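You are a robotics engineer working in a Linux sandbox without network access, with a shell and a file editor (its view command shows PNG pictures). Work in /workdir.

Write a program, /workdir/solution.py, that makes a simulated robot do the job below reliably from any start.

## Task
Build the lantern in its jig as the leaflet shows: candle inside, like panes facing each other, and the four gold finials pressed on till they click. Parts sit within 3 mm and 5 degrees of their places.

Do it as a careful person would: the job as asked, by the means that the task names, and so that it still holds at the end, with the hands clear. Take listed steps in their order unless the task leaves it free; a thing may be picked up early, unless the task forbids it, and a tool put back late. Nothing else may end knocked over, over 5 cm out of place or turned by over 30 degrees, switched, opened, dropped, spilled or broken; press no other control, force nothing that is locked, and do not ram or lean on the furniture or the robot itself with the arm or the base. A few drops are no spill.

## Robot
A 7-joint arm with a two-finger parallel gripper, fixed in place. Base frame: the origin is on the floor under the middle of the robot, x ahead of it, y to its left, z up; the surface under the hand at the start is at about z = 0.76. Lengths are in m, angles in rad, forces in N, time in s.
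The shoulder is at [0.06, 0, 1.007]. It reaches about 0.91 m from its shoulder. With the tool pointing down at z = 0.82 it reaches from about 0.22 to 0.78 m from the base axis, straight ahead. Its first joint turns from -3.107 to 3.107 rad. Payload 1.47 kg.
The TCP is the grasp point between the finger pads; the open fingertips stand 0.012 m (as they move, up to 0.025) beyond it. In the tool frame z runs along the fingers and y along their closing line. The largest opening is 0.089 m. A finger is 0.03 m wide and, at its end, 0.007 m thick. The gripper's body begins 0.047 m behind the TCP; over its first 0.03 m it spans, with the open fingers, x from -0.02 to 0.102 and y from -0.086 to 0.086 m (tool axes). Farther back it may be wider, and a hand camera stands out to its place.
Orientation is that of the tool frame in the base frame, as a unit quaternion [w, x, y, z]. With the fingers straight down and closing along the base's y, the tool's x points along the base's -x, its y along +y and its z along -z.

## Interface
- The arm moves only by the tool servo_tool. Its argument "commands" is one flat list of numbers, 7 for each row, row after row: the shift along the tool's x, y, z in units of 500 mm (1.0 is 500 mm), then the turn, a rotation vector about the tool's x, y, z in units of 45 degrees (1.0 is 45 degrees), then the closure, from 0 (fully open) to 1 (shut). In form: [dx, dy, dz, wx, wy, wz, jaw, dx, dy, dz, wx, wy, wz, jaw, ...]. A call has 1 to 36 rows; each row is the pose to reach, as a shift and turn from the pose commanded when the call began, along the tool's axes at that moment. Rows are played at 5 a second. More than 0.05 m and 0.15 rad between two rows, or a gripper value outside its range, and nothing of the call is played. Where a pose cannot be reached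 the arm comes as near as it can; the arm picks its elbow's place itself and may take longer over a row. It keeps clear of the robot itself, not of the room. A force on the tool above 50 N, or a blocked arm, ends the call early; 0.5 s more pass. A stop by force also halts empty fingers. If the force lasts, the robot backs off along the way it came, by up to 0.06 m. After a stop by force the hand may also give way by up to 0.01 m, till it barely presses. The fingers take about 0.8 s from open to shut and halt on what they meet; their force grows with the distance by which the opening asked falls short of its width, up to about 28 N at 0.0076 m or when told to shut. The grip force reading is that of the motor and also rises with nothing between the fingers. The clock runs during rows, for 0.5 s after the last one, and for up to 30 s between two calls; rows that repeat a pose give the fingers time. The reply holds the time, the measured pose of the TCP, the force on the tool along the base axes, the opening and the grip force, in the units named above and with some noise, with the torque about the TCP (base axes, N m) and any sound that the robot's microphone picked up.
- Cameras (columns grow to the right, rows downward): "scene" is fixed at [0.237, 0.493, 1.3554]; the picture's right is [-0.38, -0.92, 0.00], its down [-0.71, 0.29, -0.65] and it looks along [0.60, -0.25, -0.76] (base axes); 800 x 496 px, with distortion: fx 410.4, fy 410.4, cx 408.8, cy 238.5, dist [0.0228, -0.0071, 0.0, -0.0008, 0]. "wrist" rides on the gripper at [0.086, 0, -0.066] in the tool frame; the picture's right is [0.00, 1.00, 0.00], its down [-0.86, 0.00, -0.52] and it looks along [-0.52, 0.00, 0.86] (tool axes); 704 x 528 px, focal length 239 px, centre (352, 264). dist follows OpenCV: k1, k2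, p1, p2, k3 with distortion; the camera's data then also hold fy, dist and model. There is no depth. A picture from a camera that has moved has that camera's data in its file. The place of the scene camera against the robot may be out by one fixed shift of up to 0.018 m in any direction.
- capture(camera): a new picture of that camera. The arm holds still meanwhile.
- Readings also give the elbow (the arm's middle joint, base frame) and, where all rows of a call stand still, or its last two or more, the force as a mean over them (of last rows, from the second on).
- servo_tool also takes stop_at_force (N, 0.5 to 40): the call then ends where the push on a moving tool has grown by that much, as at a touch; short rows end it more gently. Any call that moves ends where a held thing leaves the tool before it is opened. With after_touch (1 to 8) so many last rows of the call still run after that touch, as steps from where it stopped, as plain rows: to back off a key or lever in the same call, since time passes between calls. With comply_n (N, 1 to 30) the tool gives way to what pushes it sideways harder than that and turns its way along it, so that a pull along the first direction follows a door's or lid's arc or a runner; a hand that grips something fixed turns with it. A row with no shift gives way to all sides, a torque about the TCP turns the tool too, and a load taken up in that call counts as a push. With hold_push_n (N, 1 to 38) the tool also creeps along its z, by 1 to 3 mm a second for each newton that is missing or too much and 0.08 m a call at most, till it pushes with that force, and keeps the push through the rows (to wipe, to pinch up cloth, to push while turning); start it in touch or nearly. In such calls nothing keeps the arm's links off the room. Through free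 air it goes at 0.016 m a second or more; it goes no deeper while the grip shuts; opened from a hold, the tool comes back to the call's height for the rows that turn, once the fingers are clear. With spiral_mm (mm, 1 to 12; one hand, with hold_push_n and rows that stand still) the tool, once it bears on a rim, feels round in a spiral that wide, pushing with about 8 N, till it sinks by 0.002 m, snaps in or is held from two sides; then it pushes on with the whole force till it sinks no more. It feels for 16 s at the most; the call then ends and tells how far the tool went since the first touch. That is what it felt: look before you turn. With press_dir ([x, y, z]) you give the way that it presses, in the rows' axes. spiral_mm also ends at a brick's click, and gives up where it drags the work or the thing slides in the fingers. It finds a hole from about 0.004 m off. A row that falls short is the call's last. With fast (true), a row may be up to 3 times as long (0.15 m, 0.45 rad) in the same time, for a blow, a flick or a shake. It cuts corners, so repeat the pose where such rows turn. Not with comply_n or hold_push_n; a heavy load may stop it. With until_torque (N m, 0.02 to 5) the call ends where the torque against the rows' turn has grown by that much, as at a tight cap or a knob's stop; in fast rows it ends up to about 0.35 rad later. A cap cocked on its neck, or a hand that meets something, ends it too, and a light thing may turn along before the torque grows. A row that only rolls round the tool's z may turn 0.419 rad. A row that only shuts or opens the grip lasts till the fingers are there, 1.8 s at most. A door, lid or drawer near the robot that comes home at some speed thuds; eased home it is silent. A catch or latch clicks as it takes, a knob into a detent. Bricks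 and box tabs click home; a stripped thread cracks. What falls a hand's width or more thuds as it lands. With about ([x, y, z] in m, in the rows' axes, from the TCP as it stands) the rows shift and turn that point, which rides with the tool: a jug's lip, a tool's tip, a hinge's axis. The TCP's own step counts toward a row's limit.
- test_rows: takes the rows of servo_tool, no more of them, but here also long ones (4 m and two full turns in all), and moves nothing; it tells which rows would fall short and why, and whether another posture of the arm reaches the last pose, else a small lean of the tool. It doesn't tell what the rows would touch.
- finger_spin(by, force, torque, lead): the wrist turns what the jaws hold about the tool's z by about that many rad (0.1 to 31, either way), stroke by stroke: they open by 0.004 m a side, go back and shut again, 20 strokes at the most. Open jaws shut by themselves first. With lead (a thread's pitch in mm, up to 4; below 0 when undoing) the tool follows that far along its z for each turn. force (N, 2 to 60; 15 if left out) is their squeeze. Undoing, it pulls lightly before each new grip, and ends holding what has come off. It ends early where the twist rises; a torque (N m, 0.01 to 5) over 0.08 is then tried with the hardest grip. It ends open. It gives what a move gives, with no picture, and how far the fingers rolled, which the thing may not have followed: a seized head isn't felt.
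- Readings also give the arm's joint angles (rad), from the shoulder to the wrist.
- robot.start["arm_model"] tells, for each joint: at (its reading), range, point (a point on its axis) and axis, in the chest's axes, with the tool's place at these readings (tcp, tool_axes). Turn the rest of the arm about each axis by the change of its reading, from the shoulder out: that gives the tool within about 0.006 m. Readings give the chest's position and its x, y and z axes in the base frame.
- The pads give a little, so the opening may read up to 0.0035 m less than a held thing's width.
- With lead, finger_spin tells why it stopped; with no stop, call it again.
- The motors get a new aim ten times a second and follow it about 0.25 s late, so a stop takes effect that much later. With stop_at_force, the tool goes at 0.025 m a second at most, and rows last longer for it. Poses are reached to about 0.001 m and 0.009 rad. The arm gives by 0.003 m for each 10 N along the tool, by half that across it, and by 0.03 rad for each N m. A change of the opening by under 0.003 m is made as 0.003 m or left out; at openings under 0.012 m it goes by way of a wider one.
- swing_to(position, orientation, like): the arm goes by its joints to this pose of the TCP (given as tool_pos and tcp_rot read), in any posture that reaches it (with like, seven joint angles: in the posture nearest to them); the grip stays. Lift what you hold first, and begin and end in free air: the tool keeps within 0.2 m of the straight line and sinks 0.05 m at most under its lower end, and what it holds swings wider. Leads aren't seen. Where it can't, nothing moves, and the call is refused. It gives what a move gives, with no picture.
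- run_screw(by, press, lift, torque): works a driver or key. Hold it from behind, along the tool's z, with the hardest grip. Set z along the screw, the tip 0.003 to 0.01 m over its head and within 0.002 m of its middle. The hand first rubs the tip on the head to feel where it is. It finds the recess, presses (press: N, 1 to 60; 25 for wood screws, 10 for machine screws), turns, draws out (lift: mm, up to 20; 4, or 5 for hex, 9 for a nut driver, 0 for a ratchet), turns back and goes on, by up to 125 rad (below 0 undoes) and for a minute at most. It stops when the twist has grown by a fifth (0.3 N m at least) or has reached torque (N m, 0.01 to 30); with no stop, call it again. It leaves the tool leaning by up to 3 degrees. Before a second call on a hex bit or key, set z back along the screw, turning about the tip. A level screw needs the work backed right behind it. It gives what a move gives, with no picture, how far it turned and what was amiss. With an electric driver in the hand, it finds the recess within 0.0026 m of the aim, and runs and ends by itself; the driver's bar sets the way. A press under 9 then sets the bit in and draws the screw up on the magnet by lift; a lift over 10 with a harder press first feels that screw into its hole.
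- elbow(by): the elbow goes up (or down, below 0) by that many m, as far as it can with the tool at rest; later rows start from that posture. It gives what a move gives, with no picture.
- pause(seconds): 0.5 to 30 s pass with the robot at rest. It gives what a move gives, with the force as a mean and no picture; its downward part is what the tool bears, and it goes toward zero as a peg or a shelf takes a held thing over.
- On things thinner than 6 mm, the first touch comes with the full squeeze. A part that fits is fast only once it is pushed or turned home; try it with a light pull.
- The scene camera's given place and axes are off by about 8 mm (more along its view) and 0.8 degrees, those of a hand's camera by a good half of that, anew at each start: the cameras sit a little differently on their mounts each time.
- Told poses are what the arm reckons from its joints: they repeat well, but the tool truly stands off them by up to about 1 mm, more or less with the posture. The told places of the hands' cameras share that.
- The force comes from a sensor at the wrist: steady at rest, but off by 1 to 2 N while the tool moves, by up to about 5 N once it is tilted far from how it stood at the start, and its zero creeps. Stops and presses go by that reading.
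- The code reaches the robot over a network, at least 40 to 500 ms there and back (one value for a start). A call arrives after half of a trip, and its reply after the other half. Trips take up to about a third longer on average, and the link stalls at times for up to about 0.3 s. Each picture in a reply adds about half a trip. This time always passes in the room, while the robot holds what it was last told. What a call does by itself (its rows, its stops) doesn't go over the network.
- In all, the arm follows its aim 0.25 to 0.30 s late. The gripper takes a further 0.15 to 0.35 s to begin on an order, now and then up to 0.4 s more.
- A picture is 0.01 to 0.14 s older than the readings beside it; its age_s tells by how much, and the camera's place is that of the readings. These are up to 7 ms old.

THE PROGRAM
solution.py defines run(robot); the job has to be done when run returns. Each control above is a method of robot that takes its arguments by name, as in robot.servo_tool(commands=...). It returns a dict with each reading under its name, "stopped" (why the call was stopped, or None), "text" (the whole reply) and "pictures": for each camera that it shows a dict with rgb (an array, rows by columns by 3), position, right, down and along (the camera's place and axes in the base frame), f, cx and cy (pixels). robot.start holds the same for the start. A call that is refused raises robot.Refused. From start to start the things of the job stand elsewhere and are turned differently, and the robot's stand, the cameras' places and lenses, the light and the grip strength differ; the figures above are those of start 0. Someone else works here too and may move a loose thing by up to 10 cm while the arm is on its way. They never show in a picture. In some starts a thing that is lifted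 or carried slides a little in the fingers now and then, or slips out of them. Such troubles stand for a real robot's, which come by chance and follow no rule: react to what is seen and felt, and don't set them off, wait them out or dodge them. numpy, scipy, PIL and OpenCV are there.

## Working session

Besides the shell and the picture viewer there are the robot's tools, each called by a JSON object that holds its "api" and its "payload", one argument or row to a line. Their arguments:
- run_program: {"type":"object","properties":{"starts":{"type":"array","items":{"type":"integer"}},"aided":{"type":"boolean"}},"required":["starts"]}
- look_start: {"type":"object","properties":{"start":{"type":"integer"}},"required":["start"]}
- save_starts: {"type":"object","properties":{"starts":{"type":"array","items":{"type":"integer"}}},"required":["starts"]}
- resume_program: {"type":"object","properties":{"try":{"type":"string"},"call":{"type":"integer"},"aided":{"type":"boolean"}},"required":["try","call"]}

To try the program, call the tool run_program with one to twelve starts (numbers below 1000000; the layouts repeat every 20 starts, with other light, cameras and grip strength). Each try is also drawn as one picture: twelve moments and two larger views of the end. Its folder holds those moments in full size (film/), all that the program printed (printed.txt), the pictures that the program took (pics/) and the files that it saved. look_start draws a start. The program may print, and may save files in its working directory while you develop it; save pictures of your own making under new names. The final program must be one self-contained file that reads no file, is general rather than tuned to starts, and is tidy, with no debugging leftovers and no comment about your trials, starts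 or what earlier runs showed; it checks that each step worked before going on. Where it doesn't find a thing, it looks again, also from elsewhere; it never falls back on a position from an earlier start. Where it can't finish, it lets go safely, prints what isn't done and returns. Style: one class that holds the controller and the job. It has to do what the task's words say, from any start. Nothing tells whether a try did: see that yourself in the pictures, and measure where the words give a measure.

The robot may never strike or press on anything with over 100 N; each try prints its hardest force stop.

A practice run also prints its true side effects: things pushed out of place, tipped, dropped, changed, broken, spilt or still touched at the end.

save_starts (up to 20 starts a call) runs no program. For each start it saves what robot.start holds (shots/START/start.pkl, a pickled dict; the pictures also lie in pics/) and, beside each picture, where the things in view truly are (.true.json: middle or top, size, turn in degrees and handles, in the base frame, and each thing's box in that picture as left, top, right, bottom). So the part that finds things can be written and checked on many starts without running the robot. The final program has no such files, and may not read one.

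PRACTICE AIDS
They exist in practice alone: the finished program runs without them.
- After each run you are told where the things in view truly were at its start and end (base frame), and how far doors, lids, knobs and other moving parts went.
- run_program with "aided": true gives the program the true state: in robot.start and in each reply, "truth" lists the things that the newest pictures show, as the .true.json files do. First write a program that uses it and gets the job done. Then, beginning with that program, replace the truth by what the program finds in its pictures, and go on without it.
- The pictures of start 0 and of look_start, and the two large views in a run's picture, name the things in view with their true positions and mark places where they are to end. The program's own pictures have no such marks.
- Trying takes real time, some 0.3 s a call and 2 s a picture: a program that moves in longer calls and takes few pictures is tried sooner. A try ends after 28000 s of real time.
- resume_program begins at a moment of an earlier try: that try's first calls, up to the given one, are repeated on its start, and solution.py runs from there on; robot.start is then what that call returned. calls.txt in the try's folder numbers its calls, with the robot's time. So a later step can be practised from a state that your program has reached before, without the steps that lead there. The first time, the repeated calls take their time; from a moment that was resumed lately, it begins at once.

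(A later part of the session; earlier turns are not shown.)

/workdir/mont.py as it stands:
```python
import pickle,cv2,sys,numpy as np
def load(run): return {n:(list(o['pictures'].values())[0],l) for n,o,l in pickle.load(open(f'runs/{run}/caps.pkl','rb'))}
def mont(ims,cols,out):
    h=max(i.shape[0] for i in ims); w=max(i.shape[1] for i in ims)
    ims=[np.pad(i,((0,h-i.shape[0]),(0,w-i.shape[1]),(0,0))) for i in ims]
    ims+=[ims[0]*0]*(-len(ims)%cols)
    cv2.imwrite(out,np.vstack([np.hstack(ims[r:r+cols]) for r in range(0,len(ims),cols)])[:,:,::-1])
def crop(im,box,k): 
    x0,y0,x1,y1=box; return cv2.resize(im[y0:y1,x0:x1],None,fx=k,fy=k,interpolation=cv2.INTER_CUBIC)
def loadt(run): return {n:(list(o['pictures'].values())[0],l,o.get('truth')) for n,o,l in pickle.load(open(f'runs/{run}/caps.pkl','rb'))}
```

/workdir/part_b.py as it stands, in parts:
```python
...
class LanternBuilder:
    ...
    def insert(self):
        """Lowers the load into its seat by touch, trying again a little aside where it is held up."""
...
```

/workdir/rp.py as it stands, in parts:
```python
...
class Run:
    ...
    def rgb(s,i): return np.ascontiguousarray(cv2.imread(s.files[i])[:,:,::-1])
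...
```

View /workdir/runs/012_start35/film/10_297s.png

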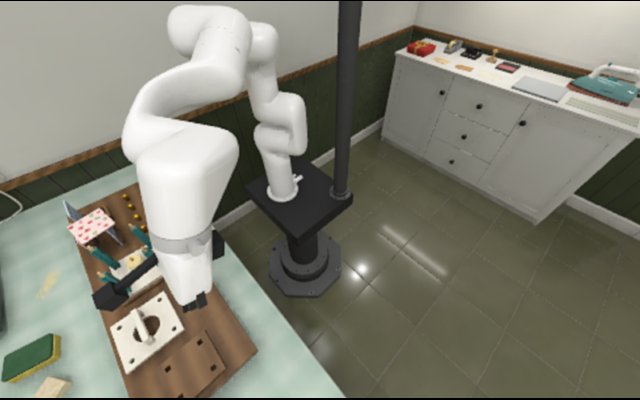

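```bash
cd /workdir && python - <<'E'
import pickle,numpy as np
c=pickle.load(open('runs/012_start35/calls.pkl','rb'))
for i in range(148,163):
    n,kw,o=c[i]
    print(i+1,n,len(kw.get('commands',[]))//7,{k:o.get(k) for k in ('t','tool_pos','wrist_force','torque','grip_width','grasp_force','stopped','heard')})
    if n=='capture':
        for t in o['truth']:
            if 'pane' in t['name']: print('      ',t['name'],t['centre'],t['yaw'],t['tilt'])
print(c[156][2]['text'])
print(np.round(np.array(c[156][1]['commands']).reshape(-1,7),3))
E
python - <<'E'
import sys; sys.path.insert(0,'/workdir')
import os; os.chdir('/workdir')
from rp import *
r=Run('012_start35')
print(r.caps[-18:])
ims=[r.rgb(i) for i in r.caps if 149<=i<=171]
print(len(ims))
im=np.vstack([np.hstack(ims[0:2]),np.hstack(ims[2:4]),np.hstack(ims[4:6])])
cv2.imwrite('v/drop35.png',im[:,:,::-1])
E
```

```text
149 servo_tool 4 {'t': 272.8, 'tool_pos': [0.5749, -0.2753, 0.953], 'wrist_force': [0.1, 0.0, 0.1], 'torque': [0.0, 0.04, 0.0], 'grip_width': 0.0231, 'grasp_force': 0.1, 'stopped': None, 'heard': None}
150 capture 0 {'t': None, 'tool_pos': None, 'wrist_force': None, 'torque': None, 'grip_width': None, 'grasp_force': None, 'stopped': None, 'heard': None}
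       pink lantern pane [0.65, -0.155, 0.848] -90.0 0
       blue lantern pane [0.65, -0.275, 0.848] -90.0 0
       blue lantern pane [0.59, -0.155, 0.848] -90.0 0
       pink lantern pane [0.59, -0.275, 0.848] -90.0 0
151 servo_tool 15 {'t': 276.7, 'tool_pos': [0.5899, -0.2752, 0.9548], 'wrist_force': [0.0, -0.1, 0.1], 'torque': [0.02, 0.02, 0.0], 'grip_width': 0.0231, 'grasp_force': 0.2, 'stopped': None, 'heard': None}
152 servo_tool 17 {'t': 280.7, 'tool_pos': [0.59, -0.2753, 0.8894], 'wrist_force': [0.2, 0.0, 0.2], 'torque': [-0.01, 0.05, 0.0], 'grip_width': 0.0231, 'grasp_force': 0.1, 'stopped': None, 'heard': None}
153 servo_tool 5 {'t': 282.8, 'tool_pos': [0.59, -0.2753, 0.8894], 'wrist_force': [0.0, -0.1, 0.1], 'torque': [0.0, 0.03, 0.0], 'grip_width': 0.0027, 'grasp_force': 24.6, 'stopped': None, 'heard': None}
154 capture 0 {'t': None, 'tool_pos': None, 'wrist_force': None, 'torque': None, 'grip_width': None, 'grasp_force': None, 'stopped': None, 'heard': None}
       pink lantern pane [0.65, -0.155, 0.848] -90.0 0
       blue lantern pane [0.65, -0.275, 0.848] -90.0 0
       blue lantern pane [0.59, -0.155, 0.848] -90.0 0
       pink lantern pane [0.59, -0.275, 0.848] -90.0 0
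155 servo_tool 5 {'t': 284.6, 'tool_pos': [0.5897, -0.2754, 0.9193], 'wrist_force': [-0.1, -0.2, -0.4], 'torque': [0.01, 0.01, -0.01], 'grip_width': 0.0027, 'grasp_force': 25.0, 'stopped': None, 'heard': None}
156 servo_tool 4 {'t': 286.0, 'tool_pos': [0.5905, -0.2754, 1.0727], 'wrist_force': [0.6, -0.5, -1.1], 'torque': [0.06, 0.08, -0.01], 'grip_width': 0.0027, 'grasp_force': 25.0, 'stopped': None, 'heard': None}
157 servo_tool 20 {'t': 289.4, 'tool_pos': [0.6053, -0.1093, 1.0753], 'wrist_force': [0.1, -0.2, 0.0], 'torque': [0.02, 0.03, -0.01], 'grip_width': 0.0, 'grasp_force': 21.4, 'stopped': 'stopped in row 15: the held thing left the tool; the commanded pose is now the measured one', 'heard': None}
158 servo_tool 5 {'t': 291.6, 'tool_pos': [0.6055, -0.109, 1.0752], 'wrist_force': [0.0, 0.0, 0.0], 'torque': [0.0, 0.01, 0.0], 'grip_width': 0.018, 'grasp_force': 0.1, 'stopped': None, 'heard': None}
159 servo_tool 1 {'t': 292.5, 'tool_pos': [0.6055, -0.109, 1.0752], 'wrist_force': [0.1, 0.0, 0.0], 'torque': [-0.01, 0.03, -0.01], 'grip_width': 0.018, 'grasp_force': 0.1, 'stopped': None, 'heard': None}
160 servo_tool 12 {'t': 295.5, 'tool_pos': [0.4697, 0.3395, 1.0617], 'wrist_force': [-0.2, -0.3, -0.2], 'torque': [0.03, -0.03, 0.01], 'grip_width': 0.018, 'grasp_force': 0.1, 'stopped': None, 'heard': None}
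161 servo_tool 3 {'t': 296.7, 'tool_pos': [0.4694, 0.3395, 1.0614], 'wrist_force': [0.1, -0.3, 0.1], 'torque': [0.03, 0.03, 0.01], 'grip_width': 0.018, 'grasp_force': 0.0, 'stopped': None, 'heard': None}
162 capture 0 {'t': None, 'tool_pos': None, 'wrist_force': None, 'torque': None, 'grip_width': None, 'grasp_force': None, 'stopped': None, 'heard': None}
       pink lantern pane [0.651, -0.155, 0.848] -90.0 1
       blue lantern pane [0.65, -0.275, 0.848] -90.0 0
       blue lantern pane [0.588, -0.154, 0.848] -90.0 2
       pink lantern pane [0.61, -0.148, 0.898] -169.0 90
163 servo_tool 5 {'t': 298.5, 'tool_pos': [0.4706, 0.1593, 1.0605], 'wrist_force': [0.2, 0.0, -0.2], 'torque': [-0.02, 0.02, -0.02], 'grip_width': 0.018, 'grasp_force': 0.1, 'stopped': None, 'heard': None}
t: 289.4
tool_pos: [0.6053, -0.1093, 1.0753]
tcp_rot: [0.001, 0.995, -0.097, -0.001]
wrist_force: [0.1, -0.2, 0.0]
torque: [0.02, 0.03, -0.01]
grip_width: 0.0
grasp_force: 21.4
joint angles: [0.068, 0.298, -0.332, 1.367, 0.094, 1.494, -0.065]
elbow: [0.1949, -0.008, 1.272]
joints allow a turn about the tool's z of: [3.491, -2.967]
chest position: [0.0001, -0.0002, 1.0071]
chest axes: [[1.0, 0.0, 0.0], [0.0, 1.0, 0.0001], [0.0, -0.0001, 1.0]]
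stopped in row 15: the held thing left the tool; the commanded pose is now the measured one
[[ 2.400e-02  2.000e-03 -0.000e+00  1.000e-03 -0.000e+00  1.600e-01
   1.000e+00]
 [ 4.700e-02  4.000e-03 -0.000e+00  1.000e-03 -0.000e+00  3.190e-01
   1.000e+00]
 [ 7.100e-02  6.000e-03 -0.000e+00  2.000e-03 -0.000e+00  4.790e-01
   1.000e+00]
 [ 9.500e-02  8.000e-03 -0.000e+00  2.000e-03 -0.000e+00  6.380e-01
   1.000e+00]
 [ 1.180e-01  1.000e-02 -0.000e+00  3.000e-03 -0.000e+00  7.980e-01
   1.000e+00]
 [ 1.420e-01  1.200e-02 -0.000e+00  3.000e-03 -0.000e+00  9.580e-01
   1.000e+00]
 [ 1.660e-01  1.500e-02 -1.000e-03  4.000e-03 -0.000e+00  1.117e+00
   1.000e+00]
 [ 1.890e-01  1.700e-02 -1.000e-03  4.000e-03 -0.000e+00  1.277e+00
   1.000e+00]
 [ 2.130e-01  1.900e-02 -1.000e-03  5.000e-03 -0.000e+00  1.437e+00
   1.000e+00]
 [ 2.370e-01  2.100e-02 -1.000e-03  5.000e-03 -0.000e+00  1.596e+00
   1.000e+00]
 [ 2.600e-01  2.300e-02 -1.000e-03  6.000e-03 -0.000e+00  1.756e+00
   1.000e+00]
 [ 2.840e-01  2.500e-02 -1.000e-03  6.000e-03 -0.000e+00  1.915e+00
   1.000e+00]
 [ 3.080e-01  2.700e-02 -1.000e-03  6.000e-03 -0.000e+00  2.075e+00
   1.000e+00]
 [ 3.320e-01  2.900e-02 -1.000e-03  6.000e-03 -0.000e+00  2.235e+00
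   1.000e+00]
 [ 3.550e-01  3.100e-02 -1.000e-03  7.000e-03 -0.000e+00  2.394e+00
   1.000e+00]
 [ 3.790e-01  3.300e-02 -1.000e-03  7.000e-03 -0.000e+00  2.554e+00
   1.000e+00]
 [ 4.030e-01  3.500e-02 -1.000e-03  7.000e-03 -1.000e-03  2.714e+00
   1.000e+00]
 [ 4.260e-01  3.700e-02 -1.000e-03  7.000e-03 -1.000e-03  2.873e+00
   1.000e+00]
 [ 4.500e-01  3.900e-02 -2.000e-03  7.000e-03 -1.000e-03  3.033e+00
   1.000e+00]
 [ 4.740e-01  4.200e-02 -2.000e-03  7.000e-03 -1.000e-03  3.192e+00
   1.000e+00]]
[135, 139, 141, 146, 150, 154, 162, 165, 168, 171, 174, 177, 180, 183, 186, 189, 192, 195]
6
```

View /workdir/v/drop35.png

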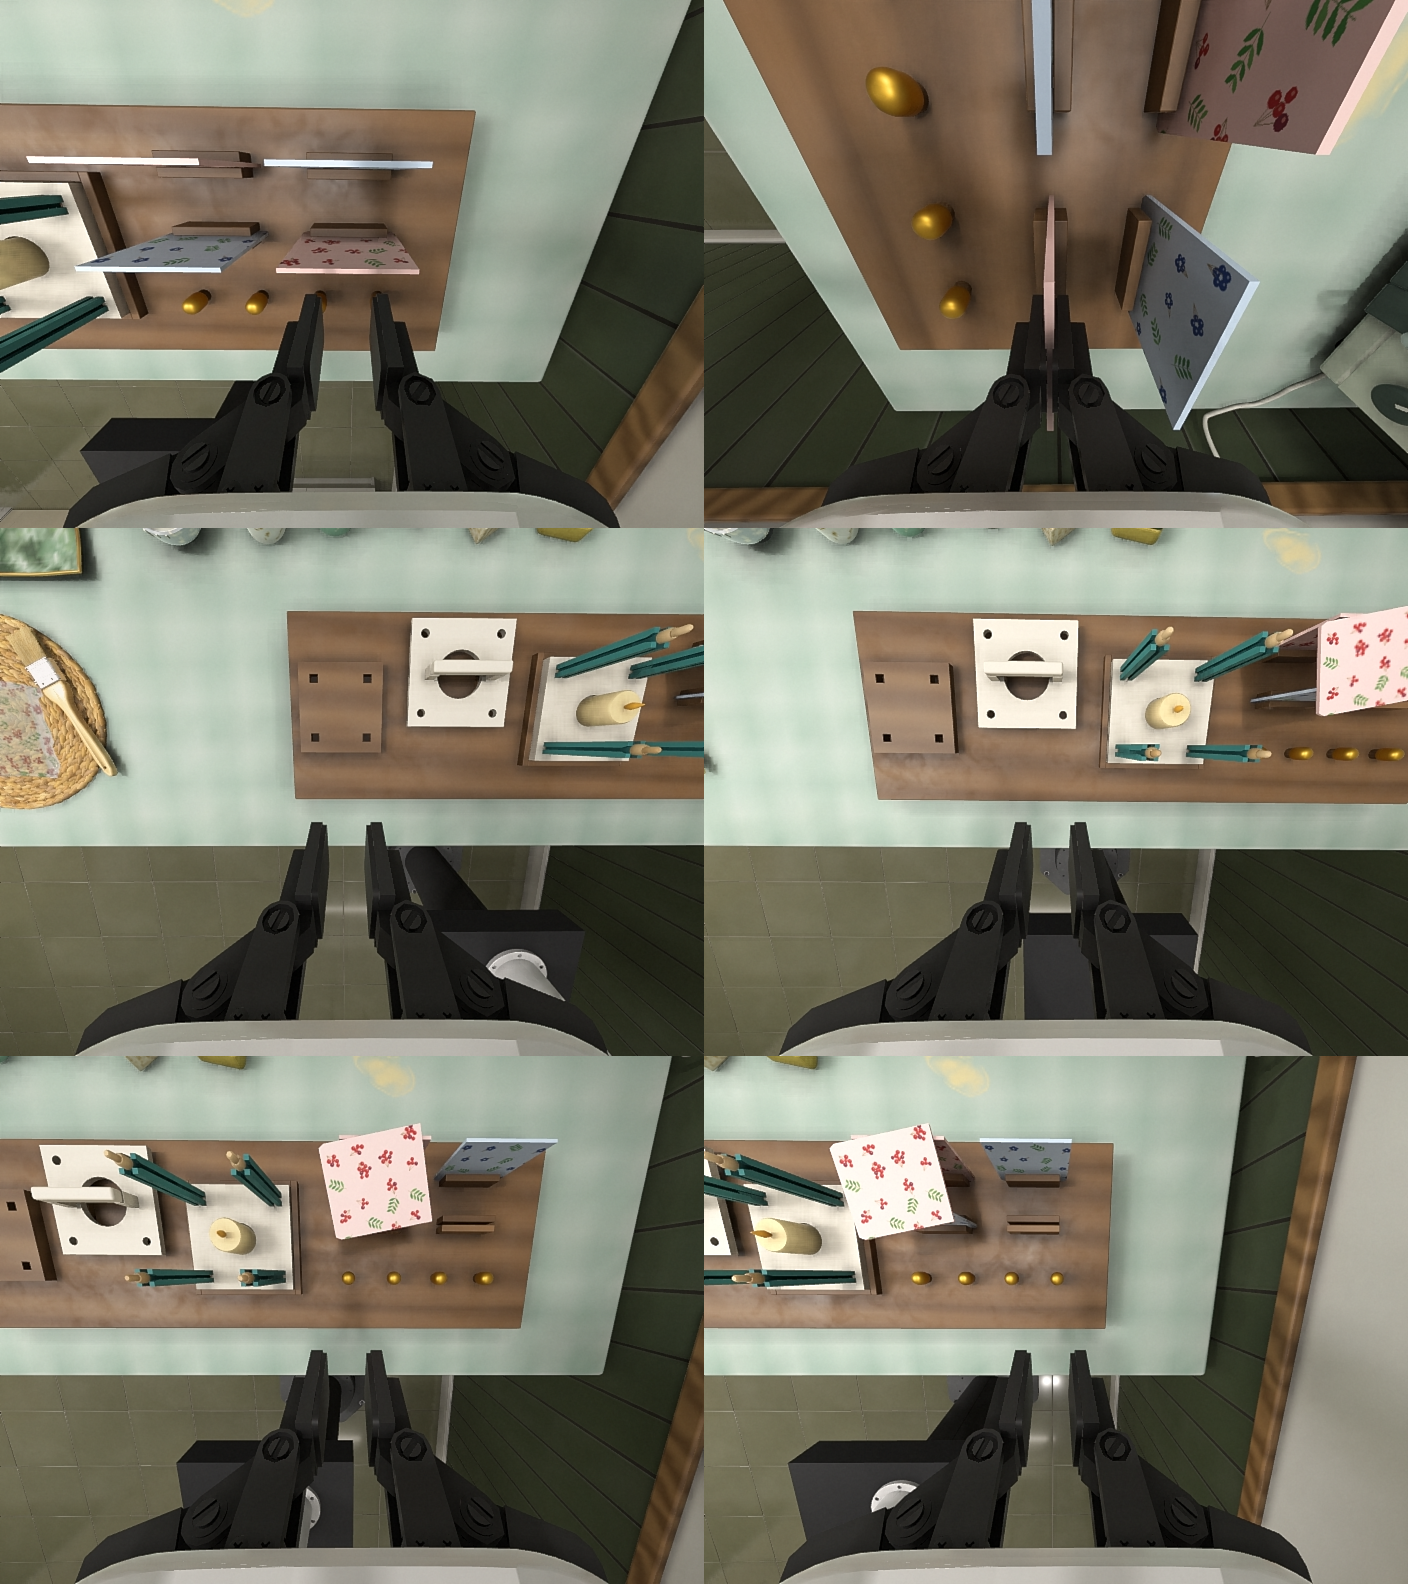

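{"api": "run_program", "payload": {
  "starts": [40,41,42,43,44,45,46,47,48,49,50,51],
  "aided": true
}}

```text
start 40: the program ran to its end; ended at 829 s after 397 calls; force stops 0; side effects: none; picture: runs/013_start40/film.png
truly, at the start (base frame, m): battery candle middle [0.345, 0.245, 0.832], turned -90.0 degrees; grooved post middle [0.385, 0.435, 0.866], turned -90.0 degrees; grooved post middle [0.385, 0.365, 0.866], turned -90.0 degrees; grooved post middle [0.46, 0.435, 0.866], turned -90.0 degrees; grooved post middle [0.46, 0.365, 0.866], turned -90.0 degrees; pink lantern pane middle [0.5, -0.105, 0.848], turned -90.0 degrees; blue lantern pane middle [0.5, -0.225, 0.848], turned -90.0 degrees; blue lantern pane middle [0.44, -0.105, 0.848], turned -90.0 degrees; pink lantern pane middle [0.44, -0.225, 0.848], turned -90.0 degrees; lantern top frame middle [0.465, 0.245, 0.83], turned -90.0 degrees; gilt finial middle [0.37, -0.07, 0.818], turned -90.0 degrees; gilt finial middle [0.37, -0.132, 0.818], turned -90.0 degrees; gilt finial middle [0.37, -0.194, 0.818], turned -90.0 degrees; gilt finial middle [0.37, -0.256, 0.818], turned -90.0 degrees; lantern foot middle [0.42, 0.07, 0.811], turned -90.0 degrees; lantern work board middle [0.42, 0.07, 0.792], turned -90.0 degrees
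truly, at the end (base frame, m): battery candle middle [0.419, 0.071, 0.848], turned -90.0 degrees; grooved post middle [0.468, 0.023, 0.874], turned -91.0 degrees; grooved post middle [0.468, 0.119, 0.874], turned -180.0 degrees; grooved post middle [0.372, 0.023, 0.874], turned -90.0 degrees; grooved post middle [0.372, 0.118, 0.874], turned 0.0 degrees; pink lantern pane middle [0.372, 0.071, 0.87], turned -90.0 degrees; blue lantern pane middle [0.421, 0.023, 0.87], turned 0.0 degrees; blue lantern pane middle [0.421, 0.119, 0.87], turned 0.0 degrees; pink lantern pane middle [0.468, 0.07, 0.87], turned 90.0 degrees; lantern top frame middle [0.42, 0.071, 0.944], turned 90.0 degrees; gilt finial middle [0.468, 0.119, 0.941], turned -90.0 degrees; gilt finial middle [0.468, 0.023, 0.941], turned -90.0 degrees; gilt finial middle [0.372, 0.118, 0.941], turned -90.0 degrees; gilt finial middle [0.372, 0.023, 0.941], turned -90.0 degrees; lantern foot middle [0.42, 0.07, 0.811], turned -90.0 degrees; lantern work board middle [0.42, 0.07, 0.792], turned -90.0 degrees
truly, parts that move: drying box door turns from 0 (shut) to 110 (open) degrees: 0 at the start, 0 to 0 on the way, 0 at the end; drying box knob turns from -35 (shut) to 35 (open) degrees: -35 at the start, -35 to -35 on the way, -35 at the end
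The lantern is built.
calls 397 t 829.0 real 932

start 41: the program ran to its end; ended at 833 s after 398 calls; force stops 0; side effects: none; picture: runs/013_start41/film.png
truly, at the start (base frame, m): battery candle middle [0.345, 0.295, 0.832], turned -90.0 degrees; grooved post middle [0.385, 0.485, 0.866], turned -90.0 degrees; grooved post middle [0.385, 0.415, 0.866], turned -90.0 degrees; grooved post middle [0.46, 0.485, 0.866], turned -90.0 degrees; grooved post middle [0.46, 0.415, 0.866], turned -90.0 degrees; pink lantern pane middle [0.5, -0.055, 0.848], turned -90.0 degrees; blue lantern pane middle [0.5, -0.175, 0.848], turned -90.0 degrees; blue lantern pane middle [0.44, -0.055, 0.848], turned -90.0 degrees; pink lantern pane middle [0.44, -0.175, 0.848], turned -90.0 degrees; lantern top frame middle [0.465, 0.295, 0.83], turned -90.0 degrees; gilt finial middle [0.37, -0.02, 0.818], turned -90.0 degrees; gilt finial middle [0.37, -0.082, 0.818], turned -90.0 degrees; gilt finial middle [0.37, -0.144, 0.818], turned -90.0 degrees; gilt finial middle [0.37, -0.206, 0.818], turned -90.0 degrees; lantern foot middle [0.42, 0.12, 0.811], turned -90.0 degrees; lantern work board middle [0.42, 0.12, 0.792], turned -90.0 degrees
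truly, at the end (base frame, m): battery candle middle [0.421, 0.12, 0.848], turned -90.0 degrees; grooved post middle [0.373, 0.168, 0.874], turned -90.0 degrees; grooved post middle [0.469, 0.168, 0.874], turned 180.0 degrees; grooved post middle [0.373, 0.072, 0.874], turned -90.0 degrees; pink lantern pane middle [0.373, 0.121, 0.87], turned -90.0 degrees; blue lantern pane middle [0.421, 0.072, 0.87], turned 0.0 degrees; blue lantern pane middle [0.421, 0.169, 0.87], turned 0.0 degrees; lantern top frame middle [0.42, 0.12, 0.944], turned 90.0 degrees; gilt finial middle [0.468, 0.168, 0.941], turned -90.0 degrees; gilt finial middle [0.468, 0.072, 0.941], turned -89.0 degrees; gilt finial middle [0.373, 0.168, 0.941], turned -90.0 degrees; gilt finial middle [0.373, 0.073, 0.941], turned -90.0 degrees; lantern foot middle [0.42, 0.12, 0.811], turned -90.0 degrees; lantern work board middle [0.42, 0.12, 0.792], turned -90.0 degrees; sponge middle [0.7, 0.145, 0.776]; felt block middle [0.675, 0.255, 0.774], turned -55.0 degrees
truly, parts that move: drying box door turns from 0 (shut) to 110 (open) degrees: 0 at the start, 0 to 0 on the way, 0 at the end
The lantern is built.
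calls 398 t 833.3 real 938

start 42: the program ran to its end; ended at 682 s after 344 calls; force stops 0; side effects: none; picture: runs/013_start42/film.png
truly, at the start (base frame, m): battery candle middle [0.395, 0.095, 0.832], turned -90.0 degrees; grooved post middle [0.435, 0.285, 0.866], turned -90.0 degrees; grooved post middle [0.435, 0.215, 0.866], turned -90.0 degrees; grooved post middle [0.51, 0.285, 0.866], turned -90.0 degrees; grooved post middle [0.51, 0.215, 0.866], turned -90.0 degrees; pink lantern pane middle [0.55, -0.255, 0.848], turned -90.0 degrees; blue lantern pane middle [0.55, -0.375, 0.848], turned -90.0 degrees; blue lantern pane middle [0.49, -0.255, 0.848], turned -90.0 degrees; pink lantern pane middle [0.49, -0.375, 0.848], turned -90.0 degrees; lantern top frame middle [0.515, 0.095, 0.83], turned -90.0 degrees; gilt finial middle [0.42, -0.22, 0.818], turned -90.0 degrees; gilt finial middle [0.42, -0.282, 0.818], turned -90.0 degrees; gilt finial middle [0.42, -0.344, 0.818], turned -90.0 degrees; gilt finial middle [0.42, -0.406, 0.818], turned -90.0 degrees; lantern foot middle [0.47, -0.08, 0.811], turned -90.0 degrees; lantern work board middle [0.47, -0.08, 0.792], turned -90.0 degrees
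truly, at the end (base frame, m): battery candle middle [0.469, -0.081, 0.848], turned -91.0 degrees; grooved post middle [0.522, -0.128, 0.875], turned -91.0 degrees; grooved post middle [0.522, -0.032, 0.875], turned 180.0 degrees; grooved post middle [0.416, -0.129, 0.875], turned -90.0 degrees; grooved post middle [0.422, -0.032, 0.874], turned 0.0 degrees; pink lantern pane middle [0.522, -0.08, 0.87], turned 91.0 degrees; blue lantern pane middle [0.469, -0.128, 0.871], turned -178.0 degrees; blue lantern pane middle [0.471, -0.032, 0.87], turned 0.0 degrees; pink lantern pane middle [0.427, -0.081, 0.87], turned 96.0 degrees; lantern top frame middle [0.513, 0.095, 0.83], turned -90.0 degrees; gilt finial middle [0.42, -0.22, 0.818], turned -90.0 degrees; gilt finial middle [0.42, -0.282, 0.818], turned -90.0 degrees; gilt finial middle [0.42, -0.344, 0.818], turned -90.0 degrees; gilt finial middle [0.42, -0.406, 0.818], turned -90.0 degrees; lantern foot middle [0.47, -0.08, 0.811], turned -90.0 degrees; lantern work board middle [0.47, -0.08, 0.792], turned -90.0 degrees
truly, parts that move: drying box door turns from 0 (shut) to 110 (open) degrees: 0 at the start, 0 to 0 on the way, 0 at the end; drying box knob turns from -35 (shut) to 35 (open) degrees: -35 at the start, -35 to -35 on the way, -35 at the end
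Stopped: the top frame does not go into its place. Not done: top frame, finial, finial, finial, finial.
calls 344 t 681.8 real 709

start 43: the program ran to its end; ended at 738 s after 395 calls; force stops 0; side effects: none; picture: runs/013_start43/film.png
truly, at the start (base frame, m): battery candle middle [0.345, 0.195, 0.832], turned -90.0 degrees; grooved post middle [0.385, 0.385, 0.866], turned -90.0 degrees; grooved post middle [0.385, 0.315, 0.866], turned -90.0 degrees; grooved post middle [0.46, 0.385, 0.866], turned -90.0 degrees; grooved post middle [0.46, 0.315, 0.866], turned -90.0 degrees; pink lantern pane middle [0.5, -0.155, 0.848], turned -90.0 degrees; blue lantern pane middle [0.5, -0.275, 0.848], turned -90.0 degrees; blue lantern pane middle [0.44, -0.155, 0.848], turned -90.0 degrees; pink lantern pane middle [0.44, -0.275, 0.848], turned -90.0 degrees; lantern top frame middle [0.465, 0.195, 0.83], turned -90.0 degrees; gilt finial middle [0.37, -0.12, 0.818], turned -90.0 degrees; gilt finial middle [0.37, -0.182, 0.818], turned -90.0 degrees; gilt finial middle [0.37, -0.244, 0.818], turned -90.0 degrees; gilt finial middle [0.37, -0.306, 0.818], turned -90.0 degrees; lantern foot middle [0.42, 0.02, 0.811], turned -90.0 degrees; lantern work board middle [0.42, 0.02, 0.792], turned -90.0 degrees
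truly, at the end (base frame, m): battery candle middle [0.42, 0.019, 0.848], turned -90.0 degrees; grooved post middle [0.468, 0.068, 0.874], turned -180.0 degrees; grooved post middle [0.372, 0.068, 0.874], turned 2.0 degrees; pink lantern pane middle [0.373, 0.02, 0.87], turned 90.0 degrees; blue lantern pane middle [0.421, -0.029, 0.87], turned 0.0 degrees; blue lantern pane middle [0.421, 0.068, 0.87], turned 0.0 degrees; lantern top frame middle [0.42, 0.02, 0.944], turned -89.0 degrees; gilt finial middle [0.468, 0.068, 0.941], turned -90.0 degrees; gilt finial middle [0.469, -0.028, 0.941], turned -91.0 degrees; gilt finial middle [0.372, 0.068, 0.941], turned -90.0 degrees; gilt finial middle [0.373, -0.028, 0.941], turned -90.0 degrees; lantern foot middle [0.42, 0.02, 0.811], turned -90.0 degrees; lantern work board middle [0.42, 0.02, 0.792], turned -90.0 degrees; sponge middle [0.7, 0.045, 0.776]; felt block middle [0.675, 0.155, 0.774], turned -55.0 degrees
truly, parts that move: drying box door turns from 0 (shut) to 110 (open) degrees: 0 at the start, 0 to 0 on the way, 0 at the end; drying box knob turns from -35 (shut) to 35 (open) degrees: -35 at the start, -35 to -35 on the way, -35 at the end
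The lantern is built.
calls 395 t 737.9 real 854

start 44: the program ran to its end; ended at 766 s after 399 calls; force stops 0; side effects: none; picture: runs/013_start44/film.png
truly, at the start (base frame, m): battery candle middle [0.395, 0.245, 0.832], turned -90.0 degrees; grooved post middle [0.435, 0.435, 0.866], turned -90.0 degrees; grooved post middle [0.435, 0.365, 0.866], turned -90.0 degrees; grooved post middle [0.51, 0.435, 0.866], turned -90.0 degrees; grooved post middle [0.51, 0.365, 0.866], turned -90.0 degrees; pink lantern pane middle [0.55, -0.105, 0.848], turned -90.0 degrees; blue lantern pane middle [0.55, -0.225, 0.848], turned -90.0 degrees; blue lantern pane middle [0.49, -0.105, 0.848], turned -90.0 degrees; pink lantern pane middle [0.49, -0.225, 0.848], turned -90.0 degrees; lantern top frame middle [0.515, 0.245, 0.83], turned -90.0 degrees; gilt finial middle [0.42, -0.07, 0.818], turned -90.0 degrees; gilt finial middle [0.42, -0.132, 0.818], turned -90.0 degrees; gilt finial middle [0.42, -0.194, 0.818], turned -90.0 degrees; gilt finial middle [0.42, -0.256, 0.818], turned -90.0 degrees; lantern foot middle [0.47, 0.07, 0.811], turned -90.0 degrees; lantern work board middle [0.47, 0.07, 0.792], turned -90.0 degrees
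truly, at the end (base frame, m): battery candle middle [0.47, 0.069, 0.848], turned -90.0 degrees; grooved post middle [0.519, 0.118, 0.874], turned 180.0 degrees; grooved post middle [0.423, 0.022, 0.874], turned -89.0 degrees; grooved post middle [0.423, 0.118, 0.874], turned -1.0 degrees; pink lantern pane middle [0.422, 0.071, 0.87], turned 90.0 degrees; blue lantern pane middle [0.471, 0.022, 0.87], turned -180.0 degrees; blue lantern pane middle [0.471, 0.118, 0.87], turned 0.0 degrees; lantern top frame middle [0.47, 0.07, 0.944], turned -90.0 degrees; gilt finial middle [0.519, 0.118, 0.941], turned -93.0 degrees; gilt finial middle [0.519, 0.022, 0.941], turned -90.0 degrees; gilt finial middle [0.423, 0.118, 0.941], turned -90.0 degrees; gilt finial middle [0.423, 0.022, 0.941], turned -91.0 degrees; lantern foot middle [0.47, 0.07, 0.811], turned -90.0 degrees; lantern work board middle [0.47, 0.07, 0.792], turned -90.0 degrees; sponge middle [0.75, 0.095, 0.776]; felt block middle [0.725, 0.205, 0.774], turned -55.0 degrees
truly, parts that move: drying box door turns from 0 (shut) to 110 (open) degrees: 0 at the start, 0 to 0 on the way, 0 at the end; drying box knob turns from -35 (shut) to 35 (open) degrees: -35 at the start, -35 to -35 on the way, -35 at the end
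The lantern is built.
calls 399 t 765.9 real 865

start 45: the program ran to its end; ended at 792 s after 387 calls; force stops 0; side effects: none; picture: runs/013_start45/film.png
truly, at the start (base frame, m): battery candle middle [0.445, 0.145, 0.832], turned -90.0 degrees; grooved post middle [0.485, 0.335, 0.866], turned -90.0 degrees; grooved post middle [0.485, 0.265, 0.866], turned -90.0 degrees; grooved post middle [0.56, 0.335, 0.866], turned -90.0 degrees; grooved post middle [0.56, 0.265, 0.866], turned -90.0 degrees; pink lantern pane middle [0.6, -0.205, 0.848], turned -90.0 degrees; blue lantern pane middle [0.6, -0.325, 0.848], turned -90.0 degrees; blue lantern pane middle [0.54, -0.205, 0.848], turned -90.0 degrees; pink lantern pane middle [0.54, -0.325, 0.848], turned -90.0 degrees; lantern top frame middle [0.565, 0.145, 0.83], turned -90.0 degrees; gilt finial middle [0.47, -0.17, 0.818], turned -90.0 degrees; gilt finial middle [0.47, -0.232, 0.818], turned -90.0 degrees; gilt finial middle [0.47, -0.294, 0.818], turned -90.0 degrees; gilt finial middle [0.47, -0.356, 0.818], turned -90.0 degrees; lantern foot middle [0.52, -0.03, 0.811], turned -90.0 degrees; lantern work board middle [0.52, -0.03, 0.792], turned -90.0 degrees
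truly, at the end (base frame, m): battery candle middle [0.52, -0.03, 0.848], turned -90.0 degrees; grooved post middle [0.568, 0.018, 0.875], turned 179.0 degrees; grooved post middle [0.473, -0.078, 0.874], turned -89.0 degrees; grooved post middle [0.472, 0.018, 0.874], turned 0.0 degrees; pink lantern pane middle [0.472, -0.03, 0.87], turned 90.0 degrees; blue lantern pane middle [0.521, -0.078, 0.87], turned -180.0 degrees; blue lantern pane middle [0.521, 0.018, 0.87], turned 0.0 degrees; lantern top frame middle [0.52, -0.03, 0.944], turned -90.0 degrees; gilt finial middle [0.568, 0.018, 0.941], turned -89.0 degrees; gilt finial middle [0.569, -0.078, 0.941], turned -91.0 degrees; gilt finial middle [0.472, 0.018, 0.941], turned -90.0 degrees; gilt finial middle [0.473, -0.078, 0.941], turned -90.0 degrees; lantern foot middle [0.52, -0.03, 0.811], turned -90.0 degrees; lantern work board middle [0.52, -0.03, 0.792], turned -90.0 degrees; sponge middle [0.8, -0.005, 0.776]; felt block middle [0.775, 0.105, 0.774], turned -55.0 degrees
truly, parts that move: drying box door turns from 0 (shut) to 110 (open) degrees: 0 at the start, 0 to 0 on the way, 0 at the end; drying box knob turns from -35 (shut) to 35 (open) degrees: -35 at the start, -35 to -35 on the way, -35 at the end
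The lantern is built.
calls 387 t 791.4 real 904

start 46: the program ran to its end; ended at 796 s after 398 calls; force stops 0; side effects: none; picture: runs/013_start46/film.png
truly, at the start (base frame, m): battery candle middle [0.495, 0.145, 0.832], turned -90.0 degrees; grooved post middle [0.535, 0.335, 0.866], turned -90.0 degrees; grooved post middle [0.535, 0.265, 0.866], turned -90.0 degrees; grooved post middle [0.61, 0.335, 0.866], turned -90.0 degrees; grooved post middle [0.61, 0.265, 0.866], turned -90.0 degrees; pink lantern pane middle [0.65, -0.205, 0.848], turned -90.0 degrees; blue lantern pane middle [0.65, -0.325, 0.848], turned -90.0 degrees; blue lantern pane middle [0.59, -0.205, 0.848], turned -90.0 degrees; pink lantern pane middle [0.59, -0.325, 0.848], turned -90.0 degrees; lantern top frame middle [0.615, 0.145, 0.83], turned -90.0 degrees; gilt finial middle [0.52, -0.17, 0.818], turned -90.0 degrees; gilt finial middle [0.52, -0.232, 0.818], turned -90.0 degrees; gilt finial middle [0.52, -0.294, 0.818], turned -90.0 degrees; gilt finial middle [0.52, -0.356, 0.818], turned -90.0 degrees; lantern foot middle [0.57, -0.03, 0.811], turned -90.0 degrees; lantern work board middle [0.57, -0.03, 0.792], turned -90.0 degrees
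truly, at the end (base frame, m): battery candle middle [0.57, -0.03, 0.848], turned -90.0 degrees; grooved post middle [0.619, 0.018, 0.874], turned 0.0 degrees; grooved post middle [0.523, -0.078, 0.874], turned -91.0 degrees; grooved post middle [0.523, 0.018, 0.874], turned 0.0 degrees; pink lantern pane middle [0.523, -0.03, 0.87], turned 90.0 degrees; blue lantern pane middle [0.571, -0.079, 0.87], turned 0.0 degrees; blue lantern pane middle [0.571, 0.017, 0.87], turned 0.0 degrees; lantern top frame middle [0.57, -0.03, 0.944], turned -90.0 degrees; gilt finial middle [0.619, 0.018, 0.941], turned -89.0 degrees; gilt finial middle [0.619, -0.078, 0.941], turned -89.0 degrees; gilt finial middle [0.523, 0.018, 0.941], turned -89.0 degrees; gilt finial middle [0.523, -0.078, 0.941], turned -90.0 degrees; lantern foot middle [0.57, -0.03, 0.811], turned -90.0 degrees; lantern work board middle [0.57, -0.03, 0.792], turned -90.0 degrees; sponge middle [0.85, -0.005, 0.776]; felt block middle [0.825, 0.105, 0.774], turned -55.0 degrees
truly, parts that move: drying box door turns from 0 (shut) to 110 (open) degrees: 0 at the start, 0 to 0 on the way, 0 at the end; drying box knob turns from -35 (shut) to 35 (open) degrees: -35 at the start, -35 to -35 on the way, -35 at the end
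The lantern is built.
calls 398 t 795.7 real 893

start 47: the program ran to its end; ended at 758 s after 410 calls; force stops 0; side effects: none; picture: runs/013_start47/film.png
truly, at the start (base frame, m): battery candle middle [0.345, 0.245, 0.832], turned -90.0 degrees; grooved post middle [0.385, 0.435, 0.866], turned -90.0 degrees; grooved post middle [0.385, 0.365, 0.866], turned -90.0 degrees; grooved post middle [0.46, 0.435, 0.866], turned -90.0 degrees; grooved post middle [0.46, 0.365, 0.866], turned -90.0 degrees; pink lantern pane middle [0.5, -0.105, 0.848], turned -90.0 degrees; blue lantern pane middle [0.5, -0.225, 0.848], turned -90.0 degrees; blue lantern pane middle [0.44, -0.105, 0.848], turned -90.0 degrees; pink lantern pane middle [0.44, -0.225, 0.848], turned -90.0 degrees; lantern top frame middle [0.465, 0.245, 0.83], turned -90.0 degrees; gilt finial middle [0.37, -0.07, 0.818], turned -90.0 degrees; gilt finial middle [0.37, -0.132, 0.818], turned -90.0 degrees; gilt finial middle [0.37, -0.194, 0.818], turned -90.0 degrees; gilt finial middle [0.37, -0.256, 0.818], turned -90.0 degrees; lantern foot middle [0.42, 0.07, 0.811], turned -90.0 degrees; lantern work board middle [0.42, 0.07, 0.792], turned -90.0 degrees
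truly, at the end (base frame, m): battery candle middle [0.42, 0.07, 0.848], turned -85.0 degrees; grooved post middle [0.469, 0.022, 0.874], turned -90.0 degrees; grooved post middle [0.469, 0.118, 0.874], turned 0.0 degrees; grooved post middle [0.373, 0.022, 0.874], turned -90.0 degrees; grooved post middle [0.373, 0.118, 0.874], turned -1.0 degrees; pink lantern pane middle [0.372, 0.07, 0.87], turned 90.0 degrees; blue lantern pane middle [0.421, 0.022, 0.87], turned 0.0 degrees; blue lantern pane middle [0.421, 0.118, 0.87], turned 0.0 degrees; lantern top frame middle [0.42, 0.071, 0.944], turned -90.0 degrees; gilt finial middle [0.469, 0.118, 0.941], turned -89.0 degrees; gilt finial middle [0.469, 0.022, 0.941], turned -89.0 degrees; gilt finial middle [0.373, 0.118, 0.941], turned -89.0 degrees; gilt finial middle [0.373, 0.022, 0.941], turned -90.0 degrees; lantern foot middle [0.42, 0.07, 0.811], turned -90.0 degrees; lantern work board middle [0.42, 0.07, 0.792], turned -90.0 degrees; sponge middle [0.7, 0.095, 0.776]
truly, parts that move: drying box door turns from 0 (shut) to 110 (open) degrees: 0 at the start, 0 to 0 on the way, 0 at the end; drying box knob turns from -35 (shut) to 35 (open) degrees: -35 at the start, -35 to -35 on the way, -35 at the end
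Trying again: the candle is not where it was.
The lantern is built.
calls 410 t 758.2 real 852

start 48: the program ran to its end; ended at 594 s after 298 calls; force stops 0; side effects: none; picture: runs/013_start48/film.png
truly, at the start (base frame, m): battery candle middle [0.445, 0.295, 0.832], turned -90.0 degrees; grooved post middle [0.485, 0.485, 0.866], turned -90.0 degrees; grooved post middle [0.485, 0.415, 0.866], turned -90.0 degrees; grooved post middle [0.56, 0.485, 0.866], turned -90.0 degrees; grooved post middle [0.56, 0.415, 0.866], turned -90.0 degrees; pink lantern pane middle [0.6, -0.055, 0.848], turned -90.0 degrees; blue lantern pane middle [0.6, -0.175, 0.848], turned -90.0 degrees; blue lantern pane middle [0.54, -0.055, 0.848], turned -90.0 degrees; pink lantern pane middle [0.54, -0.175, 0.848], turned -90.0 degrees; lantern top frame middle [0.565, 0.295, 0.83], turned -90.0 degrees; gilt finial middle [0.47, -0.02, 0.818], turned -90.0 degrees; gilt finial middle [0.47, -0.082, 0.818], turned -90.0 degrees; gilt finial middle [0.47, -0.144, 0.818], turned -90.0 degrees; gilt finial middle [0.47, -0.206, 0.818], turned -90.0 degrees; lantern foot middle [0.52, 0.12, 0.811], turned -90.0 degrees; lantern work board middle [0.52, 0.12, 0.792], turned -90.0 degrees
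truly, at the end (base frame, m): grooved post middle [0.568, 0.072, 0.874], turned -88.0 degrees; grooved post middle [0.568, 0.168, 0.874], turned 0.0 degrees; grooved post middle [0.471, 0.072, 0.874], turned -90.0 degrees; grooved post middle [0.471, 0.168, 0.874], turned -180.0 degrees; blue lantern pane middle [0.519, 0.071, 0.87], turned 0.0 degrees; blue lantern pane middle [0.519, 0.167, 0.87], turned 0.0 degrees; lantern top frame middle [0.52, 0.12, 0.944], turned -90.0 degrees; gilt finial middle [0.47, -0.02, 0.818], turned -90.0 degrees; gilt finial middle [0.47, -0.082, 0.818], turned -90.0 degrees; gilt finial middle [0.47, -0.144, 0.818], turned -90.0 degrees; gilt finial middle [0.47, -0.206, 0.818], turned -90.0 degrees
truly, parts that move: drying box door turns from 0 (shut) to 110 (open) degrees: 0 at the start, 0 to 0 on the way, 0 at the end; drying box knob turns from -35 (shut) to 35 (open) degrees: -35 at the start, -35 to -35 on the way, -35 at the end
Trying again: stopped in row 2: the held thing left the tool; the commanded pose is now the measured one.
Stopped: no top frame is to be found. Not done: top frame, finial, finial, finial, finial.
calls 298 t 593.5 real 596

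start 49: the program ran to its end; ended at 835 s after 388 calls; force stops 0; side effects: none; picture: runs/013_start49/film.png
truly, at the start (base frame, m): battery candle middle [0.345, 0.195, 0.832], turned -90.0 degrees; grooved post middle [0.385, 0.385, 0.866], turned -90.0 degrees; grooved post middle [0.385, 0.315, 0.866], turned -90.0 degrees; grooved post middle [0.46, 0.385, 0.866], turned -90.0 degrees; grooved post middle [0.46, 0.315, 0.866], turned -90.0 degrees; pink lantern pane middle [0.5, -0.155, 0.848], turned -90.0 degrees; blue lantern pane middle [0.5, -0.275, 0.848], turned -90.0 degrees; blue lantern pane middle [0.44, -0.155, 0.848], turned -90.0 degrees; pink lantern pane middle [0.44, -0.275, 0.848], turned -90.0 degrees; lantern top frame middle [0.465, 0.195, 0.83], turned -90.0 degrees; gilt finial middle [0.37, -0.12, 0.818], turned -90.0 degrees; gilt finial middle [0.37, -0.182, 0.818], turned -90.0 degrees; gilt finial middle [0.37, -0.244, 0.818], turned -90.0 degrees; gilt finial middle [0.37, -0.306, 0.818], turned -90.0 degrees; lantern foot middle [0.42, 0.02, 0.811], turned -90.0 degrees; lantern work board middle [0.42, 0.02, 0.792], turned -90.0 degrees
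truly, at the end (base frame, m): battery candle middle [0.42, 0.02, 0.848], turned -90.0 degrees; grooved post middle [0.469, -0.028, 0.874], turned -90.0 degrees; grooved post middle [0.468, 0.068, 0.874], turned -180.0 degrees; grooved post middle [0.373, -0.028, 0.874], turned -90.0 degrees; grooved post middle [0.372, 0.068, 0.874], turned 0.0 degrees; pink lantern pane middle [0.372, 0.021, 0.87], turned 90.0 degrees; blue lantern pane middle [0.421, -0.028, 0.87], turned 180.0 degrees; blue lantern pane middle [0.421, 0.068, 0.87], turned 0.0 degrees; pink lantern pane middle [0.468, 0.021, 0.87], turned -90.0 degrees; lantern top frame middle [0.42, 0.021, 0.944], turned -90.0 degrees; gilt finial middle [0.468, 0.068, 0.941], turned -90.0 degrees; gilt finial middle [0.469, -0.028, 0.941], turned -90.0 degrees; gilt finial middle [0.372, 0.068, 0.941], turned -90.0 degrees; gilt finial middle [0.373, -0.028, 0.941], turned -90.0 degrees; lantern foot middle [0.42, 0.02, 0.811], turned -90.0 degrees; lantern work board middle [0.42, 0.02, 0.792], turned -90.0 degrees
truly, parts that move: drying box door turns from 0 (shut) to 110 (open) degrees: 0 at the start, 0 to 0 on the way, 0 at the end; drying box knob turns from -35 (shut) to 35 (open) degrees: -35 at the start, -35 to -35 on the way, -35 at the end
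The lantern is built.
calls 388 t 834.6 real 937

start 50: the program ran to its end; ended at 953 s after 464 calls; force stops 0; side effects: none; picture: runs/013_start50/film.png
truly, at the start (base frame, m): battery candle middle [0.495, 0.295, 0.832], turned -90.0 degrees; grooved post middle [0.535, 0.485, 0.866], turned -90.0 degrees; grooved post middle [0.535, 0.415, 0.866], turned -90.0 degrees; grooved post middle [0.61, 0.485, 0.866], turned -90.0 degrees; grooved post middle [0.61, 0.415, 0.866], turned -90.0 degrees; pink lantern pane middle [0.65, -0.055, 0.848], turned -90.0 degrees; blue lantern pane middle [0.65, -0.175, 0.848], turned -90.0 degrees; blue lantern pane middle [0.59, -0.055, 0.848], turned -90.0 degrees; pink lantern pane middle [0.59, -0.175, 0.848], turned -90.0 degrees; lantern top frame middle [0.615, 0.295, 0.83], turned -90.0 degrees; gilt finial middle [0.52, -0.02, 0.818], turned -90.0 degrees; gilt finial middle [0.52, -0.082, 0.818], turned -90.0 degrees; gilt finial middle [0.52, -0.144, 0.818], turned -90.0 degrees; gilt finial middle [0.52, -0.206, 0.818], turned -90.0 degrees; lantern foot middle [0.57, 0.12, 0.811], turned -90.0 degrees; lantern work board middle [0.57, 0.12, 0.792], turned -90.0 degrees
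truly, at the end (base frame, m): grooved post middle [0.619, 0.072, 0.874], turned -90.0 degrees; grooved post middle [0.619, 0.168, 0.874], turned 180.0 degrees; grooved post middle [0.522, 0.072, 0.874], turned -90.0 degrees; grooved post middle [0.523, 0.168, 0.874], turned 179.0 degrees; pink lantern pane middle [0.522, 0.12, 0.87], turned 90.0 degrees; blue lantern pane middle [0.57, 0.072, 0.87], turned 0.0 degrees; blue lantern pane middle [0.571, 0.168, 0.87], turned 0.0 degrees; lantern top frame middle [0.57, 0.12, 0.944], turned -90.0 degrees; gilt finial middle [0.542, 0.078, 0.939], turned -94.0 degrees; gilt finial middle [0.619, 0.168, 0.941], turned -89.0 degrees; gilt finial middle [0.618, 0.072, 0.941], turned -90.0 degrees; gilt finial middle [0.523, 0.168, 0.941], turned -90.0 degrees
truly, parts that move: drying box door turns from 0 (shut) to 110 (open) degrees: 0 at the start, 0 to 0 on the way, 0 at the end; drying box knob turns from -35 (shut) to 35 (open) degrees: -35 at the start, -35 to -35 on the way, -35 at the end
Trying again: the pink pane is not where it was.
Trying again: the finial does not show in its place.
Stopped: no finial is to be found. Not done: finial.
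calls 464 t 952.9 real 1062

start 51: the program ran to its end; ended at 337 s after 192 calls; force stops 0; side effects: none; picture: runs/013_start51/film.png
truly, at the start (base frame, m): battery candle middle [0.395, 0.145, 0.832], turned -90.0 degrees; grooved post middle [0.435, 0.335, 0.866], turned -90.0 degrees; grooved post middle [0.435, 0.265, 0.866], turned -90.0 degrees; grooved post middle [0.51, 0.335, 0.866], turned -90.0 degrees; grooved post middle [0.51, 0.265, 0.866], turned -90.0 degrees; pink lantern pane middle [0.55, -0.205, 0.848], turned -90.0 degrees; blue lantern pane middle [0.55, -0.325, 0.848], turned -90.0 degrees; blue lantern pane middle [0.49, -0.205, 0.848], turned -90.0 degrees; pink lantern pane middle [0.49, -0.325, 0.848], turned -90.0 degrees; lantern top frame middle [0.515, 0.145, 0.83], turned -90.0 degrees; gilt finial middle [0.42, -0.17, 0.818], turned -90.0 degrees; gilt finial middle [0.42, -0.232, 0.818], turned -90.0 degrees; gilt finial middle [0.42, -0.294, 0.818], turned -90.0 degrees; gilt finial middle [0.42, -0.356, 0.818], turned -90.0 degrees; lantern foot middle [0.47, -0.03, 0.811], turned -90.0 degrees; lantern work board middle [0.47, -0.03, 0.792], turned -90.0 degrees
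truly, at the end (base frame, m): battery candle middle [0.47, -0.031, 0.848], turned -90.0 degrees; grooved post middle [0.518, -0.078, 0.874], turned -90.0 degrees; grooved post middle [0.518, 0.018, 0.874], turned 0.0 degrees; grooved post middle [0.422, -0.078, 0.874], turned -89.0 degrees; grooved post middle [0.422, 0.018, 0.874], turned 0.0 degrees; pink lantern pane middle [0.55, -0.205, 0.848], turned -90.0 degrees; blue lantern pane middle [0.55, -0.325, 0.848], turned -90.0 degrees; blue lantern pane middle [0.49, -0.205, 0.848], turned -90.0 degrees; pink lantern pane middle [0.49, -0.325, 0.848], turned -90.0 degrees; lantern top frame middle [0.515, 0.145, 0.83], turned -90.0 degrees; gilt finial middle [0.42, -0.17, 0.818], turned -90.0 degrees; gilt finial middle [0.42, -0.232, 0.818], turned -90.0 degrees; gilt finial middle [0.42, -0.294, 0.818], turned -90.0 degrees; gilt finial middle [0.42, -0.356, 0.818], turned -90.0 degrees
truly, parts that move: drying box door turns from 0 (shut) to 110 (open) degrees: 0 at the start, 0 to 0 on the way, 0 at the end
Stopped: no pink pane is to be found. Not done: pink pane, blue pane, blue pane, pink pane, top frame, finial, finial, finial, finial.
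calls 192 t 337.2 real 286
```

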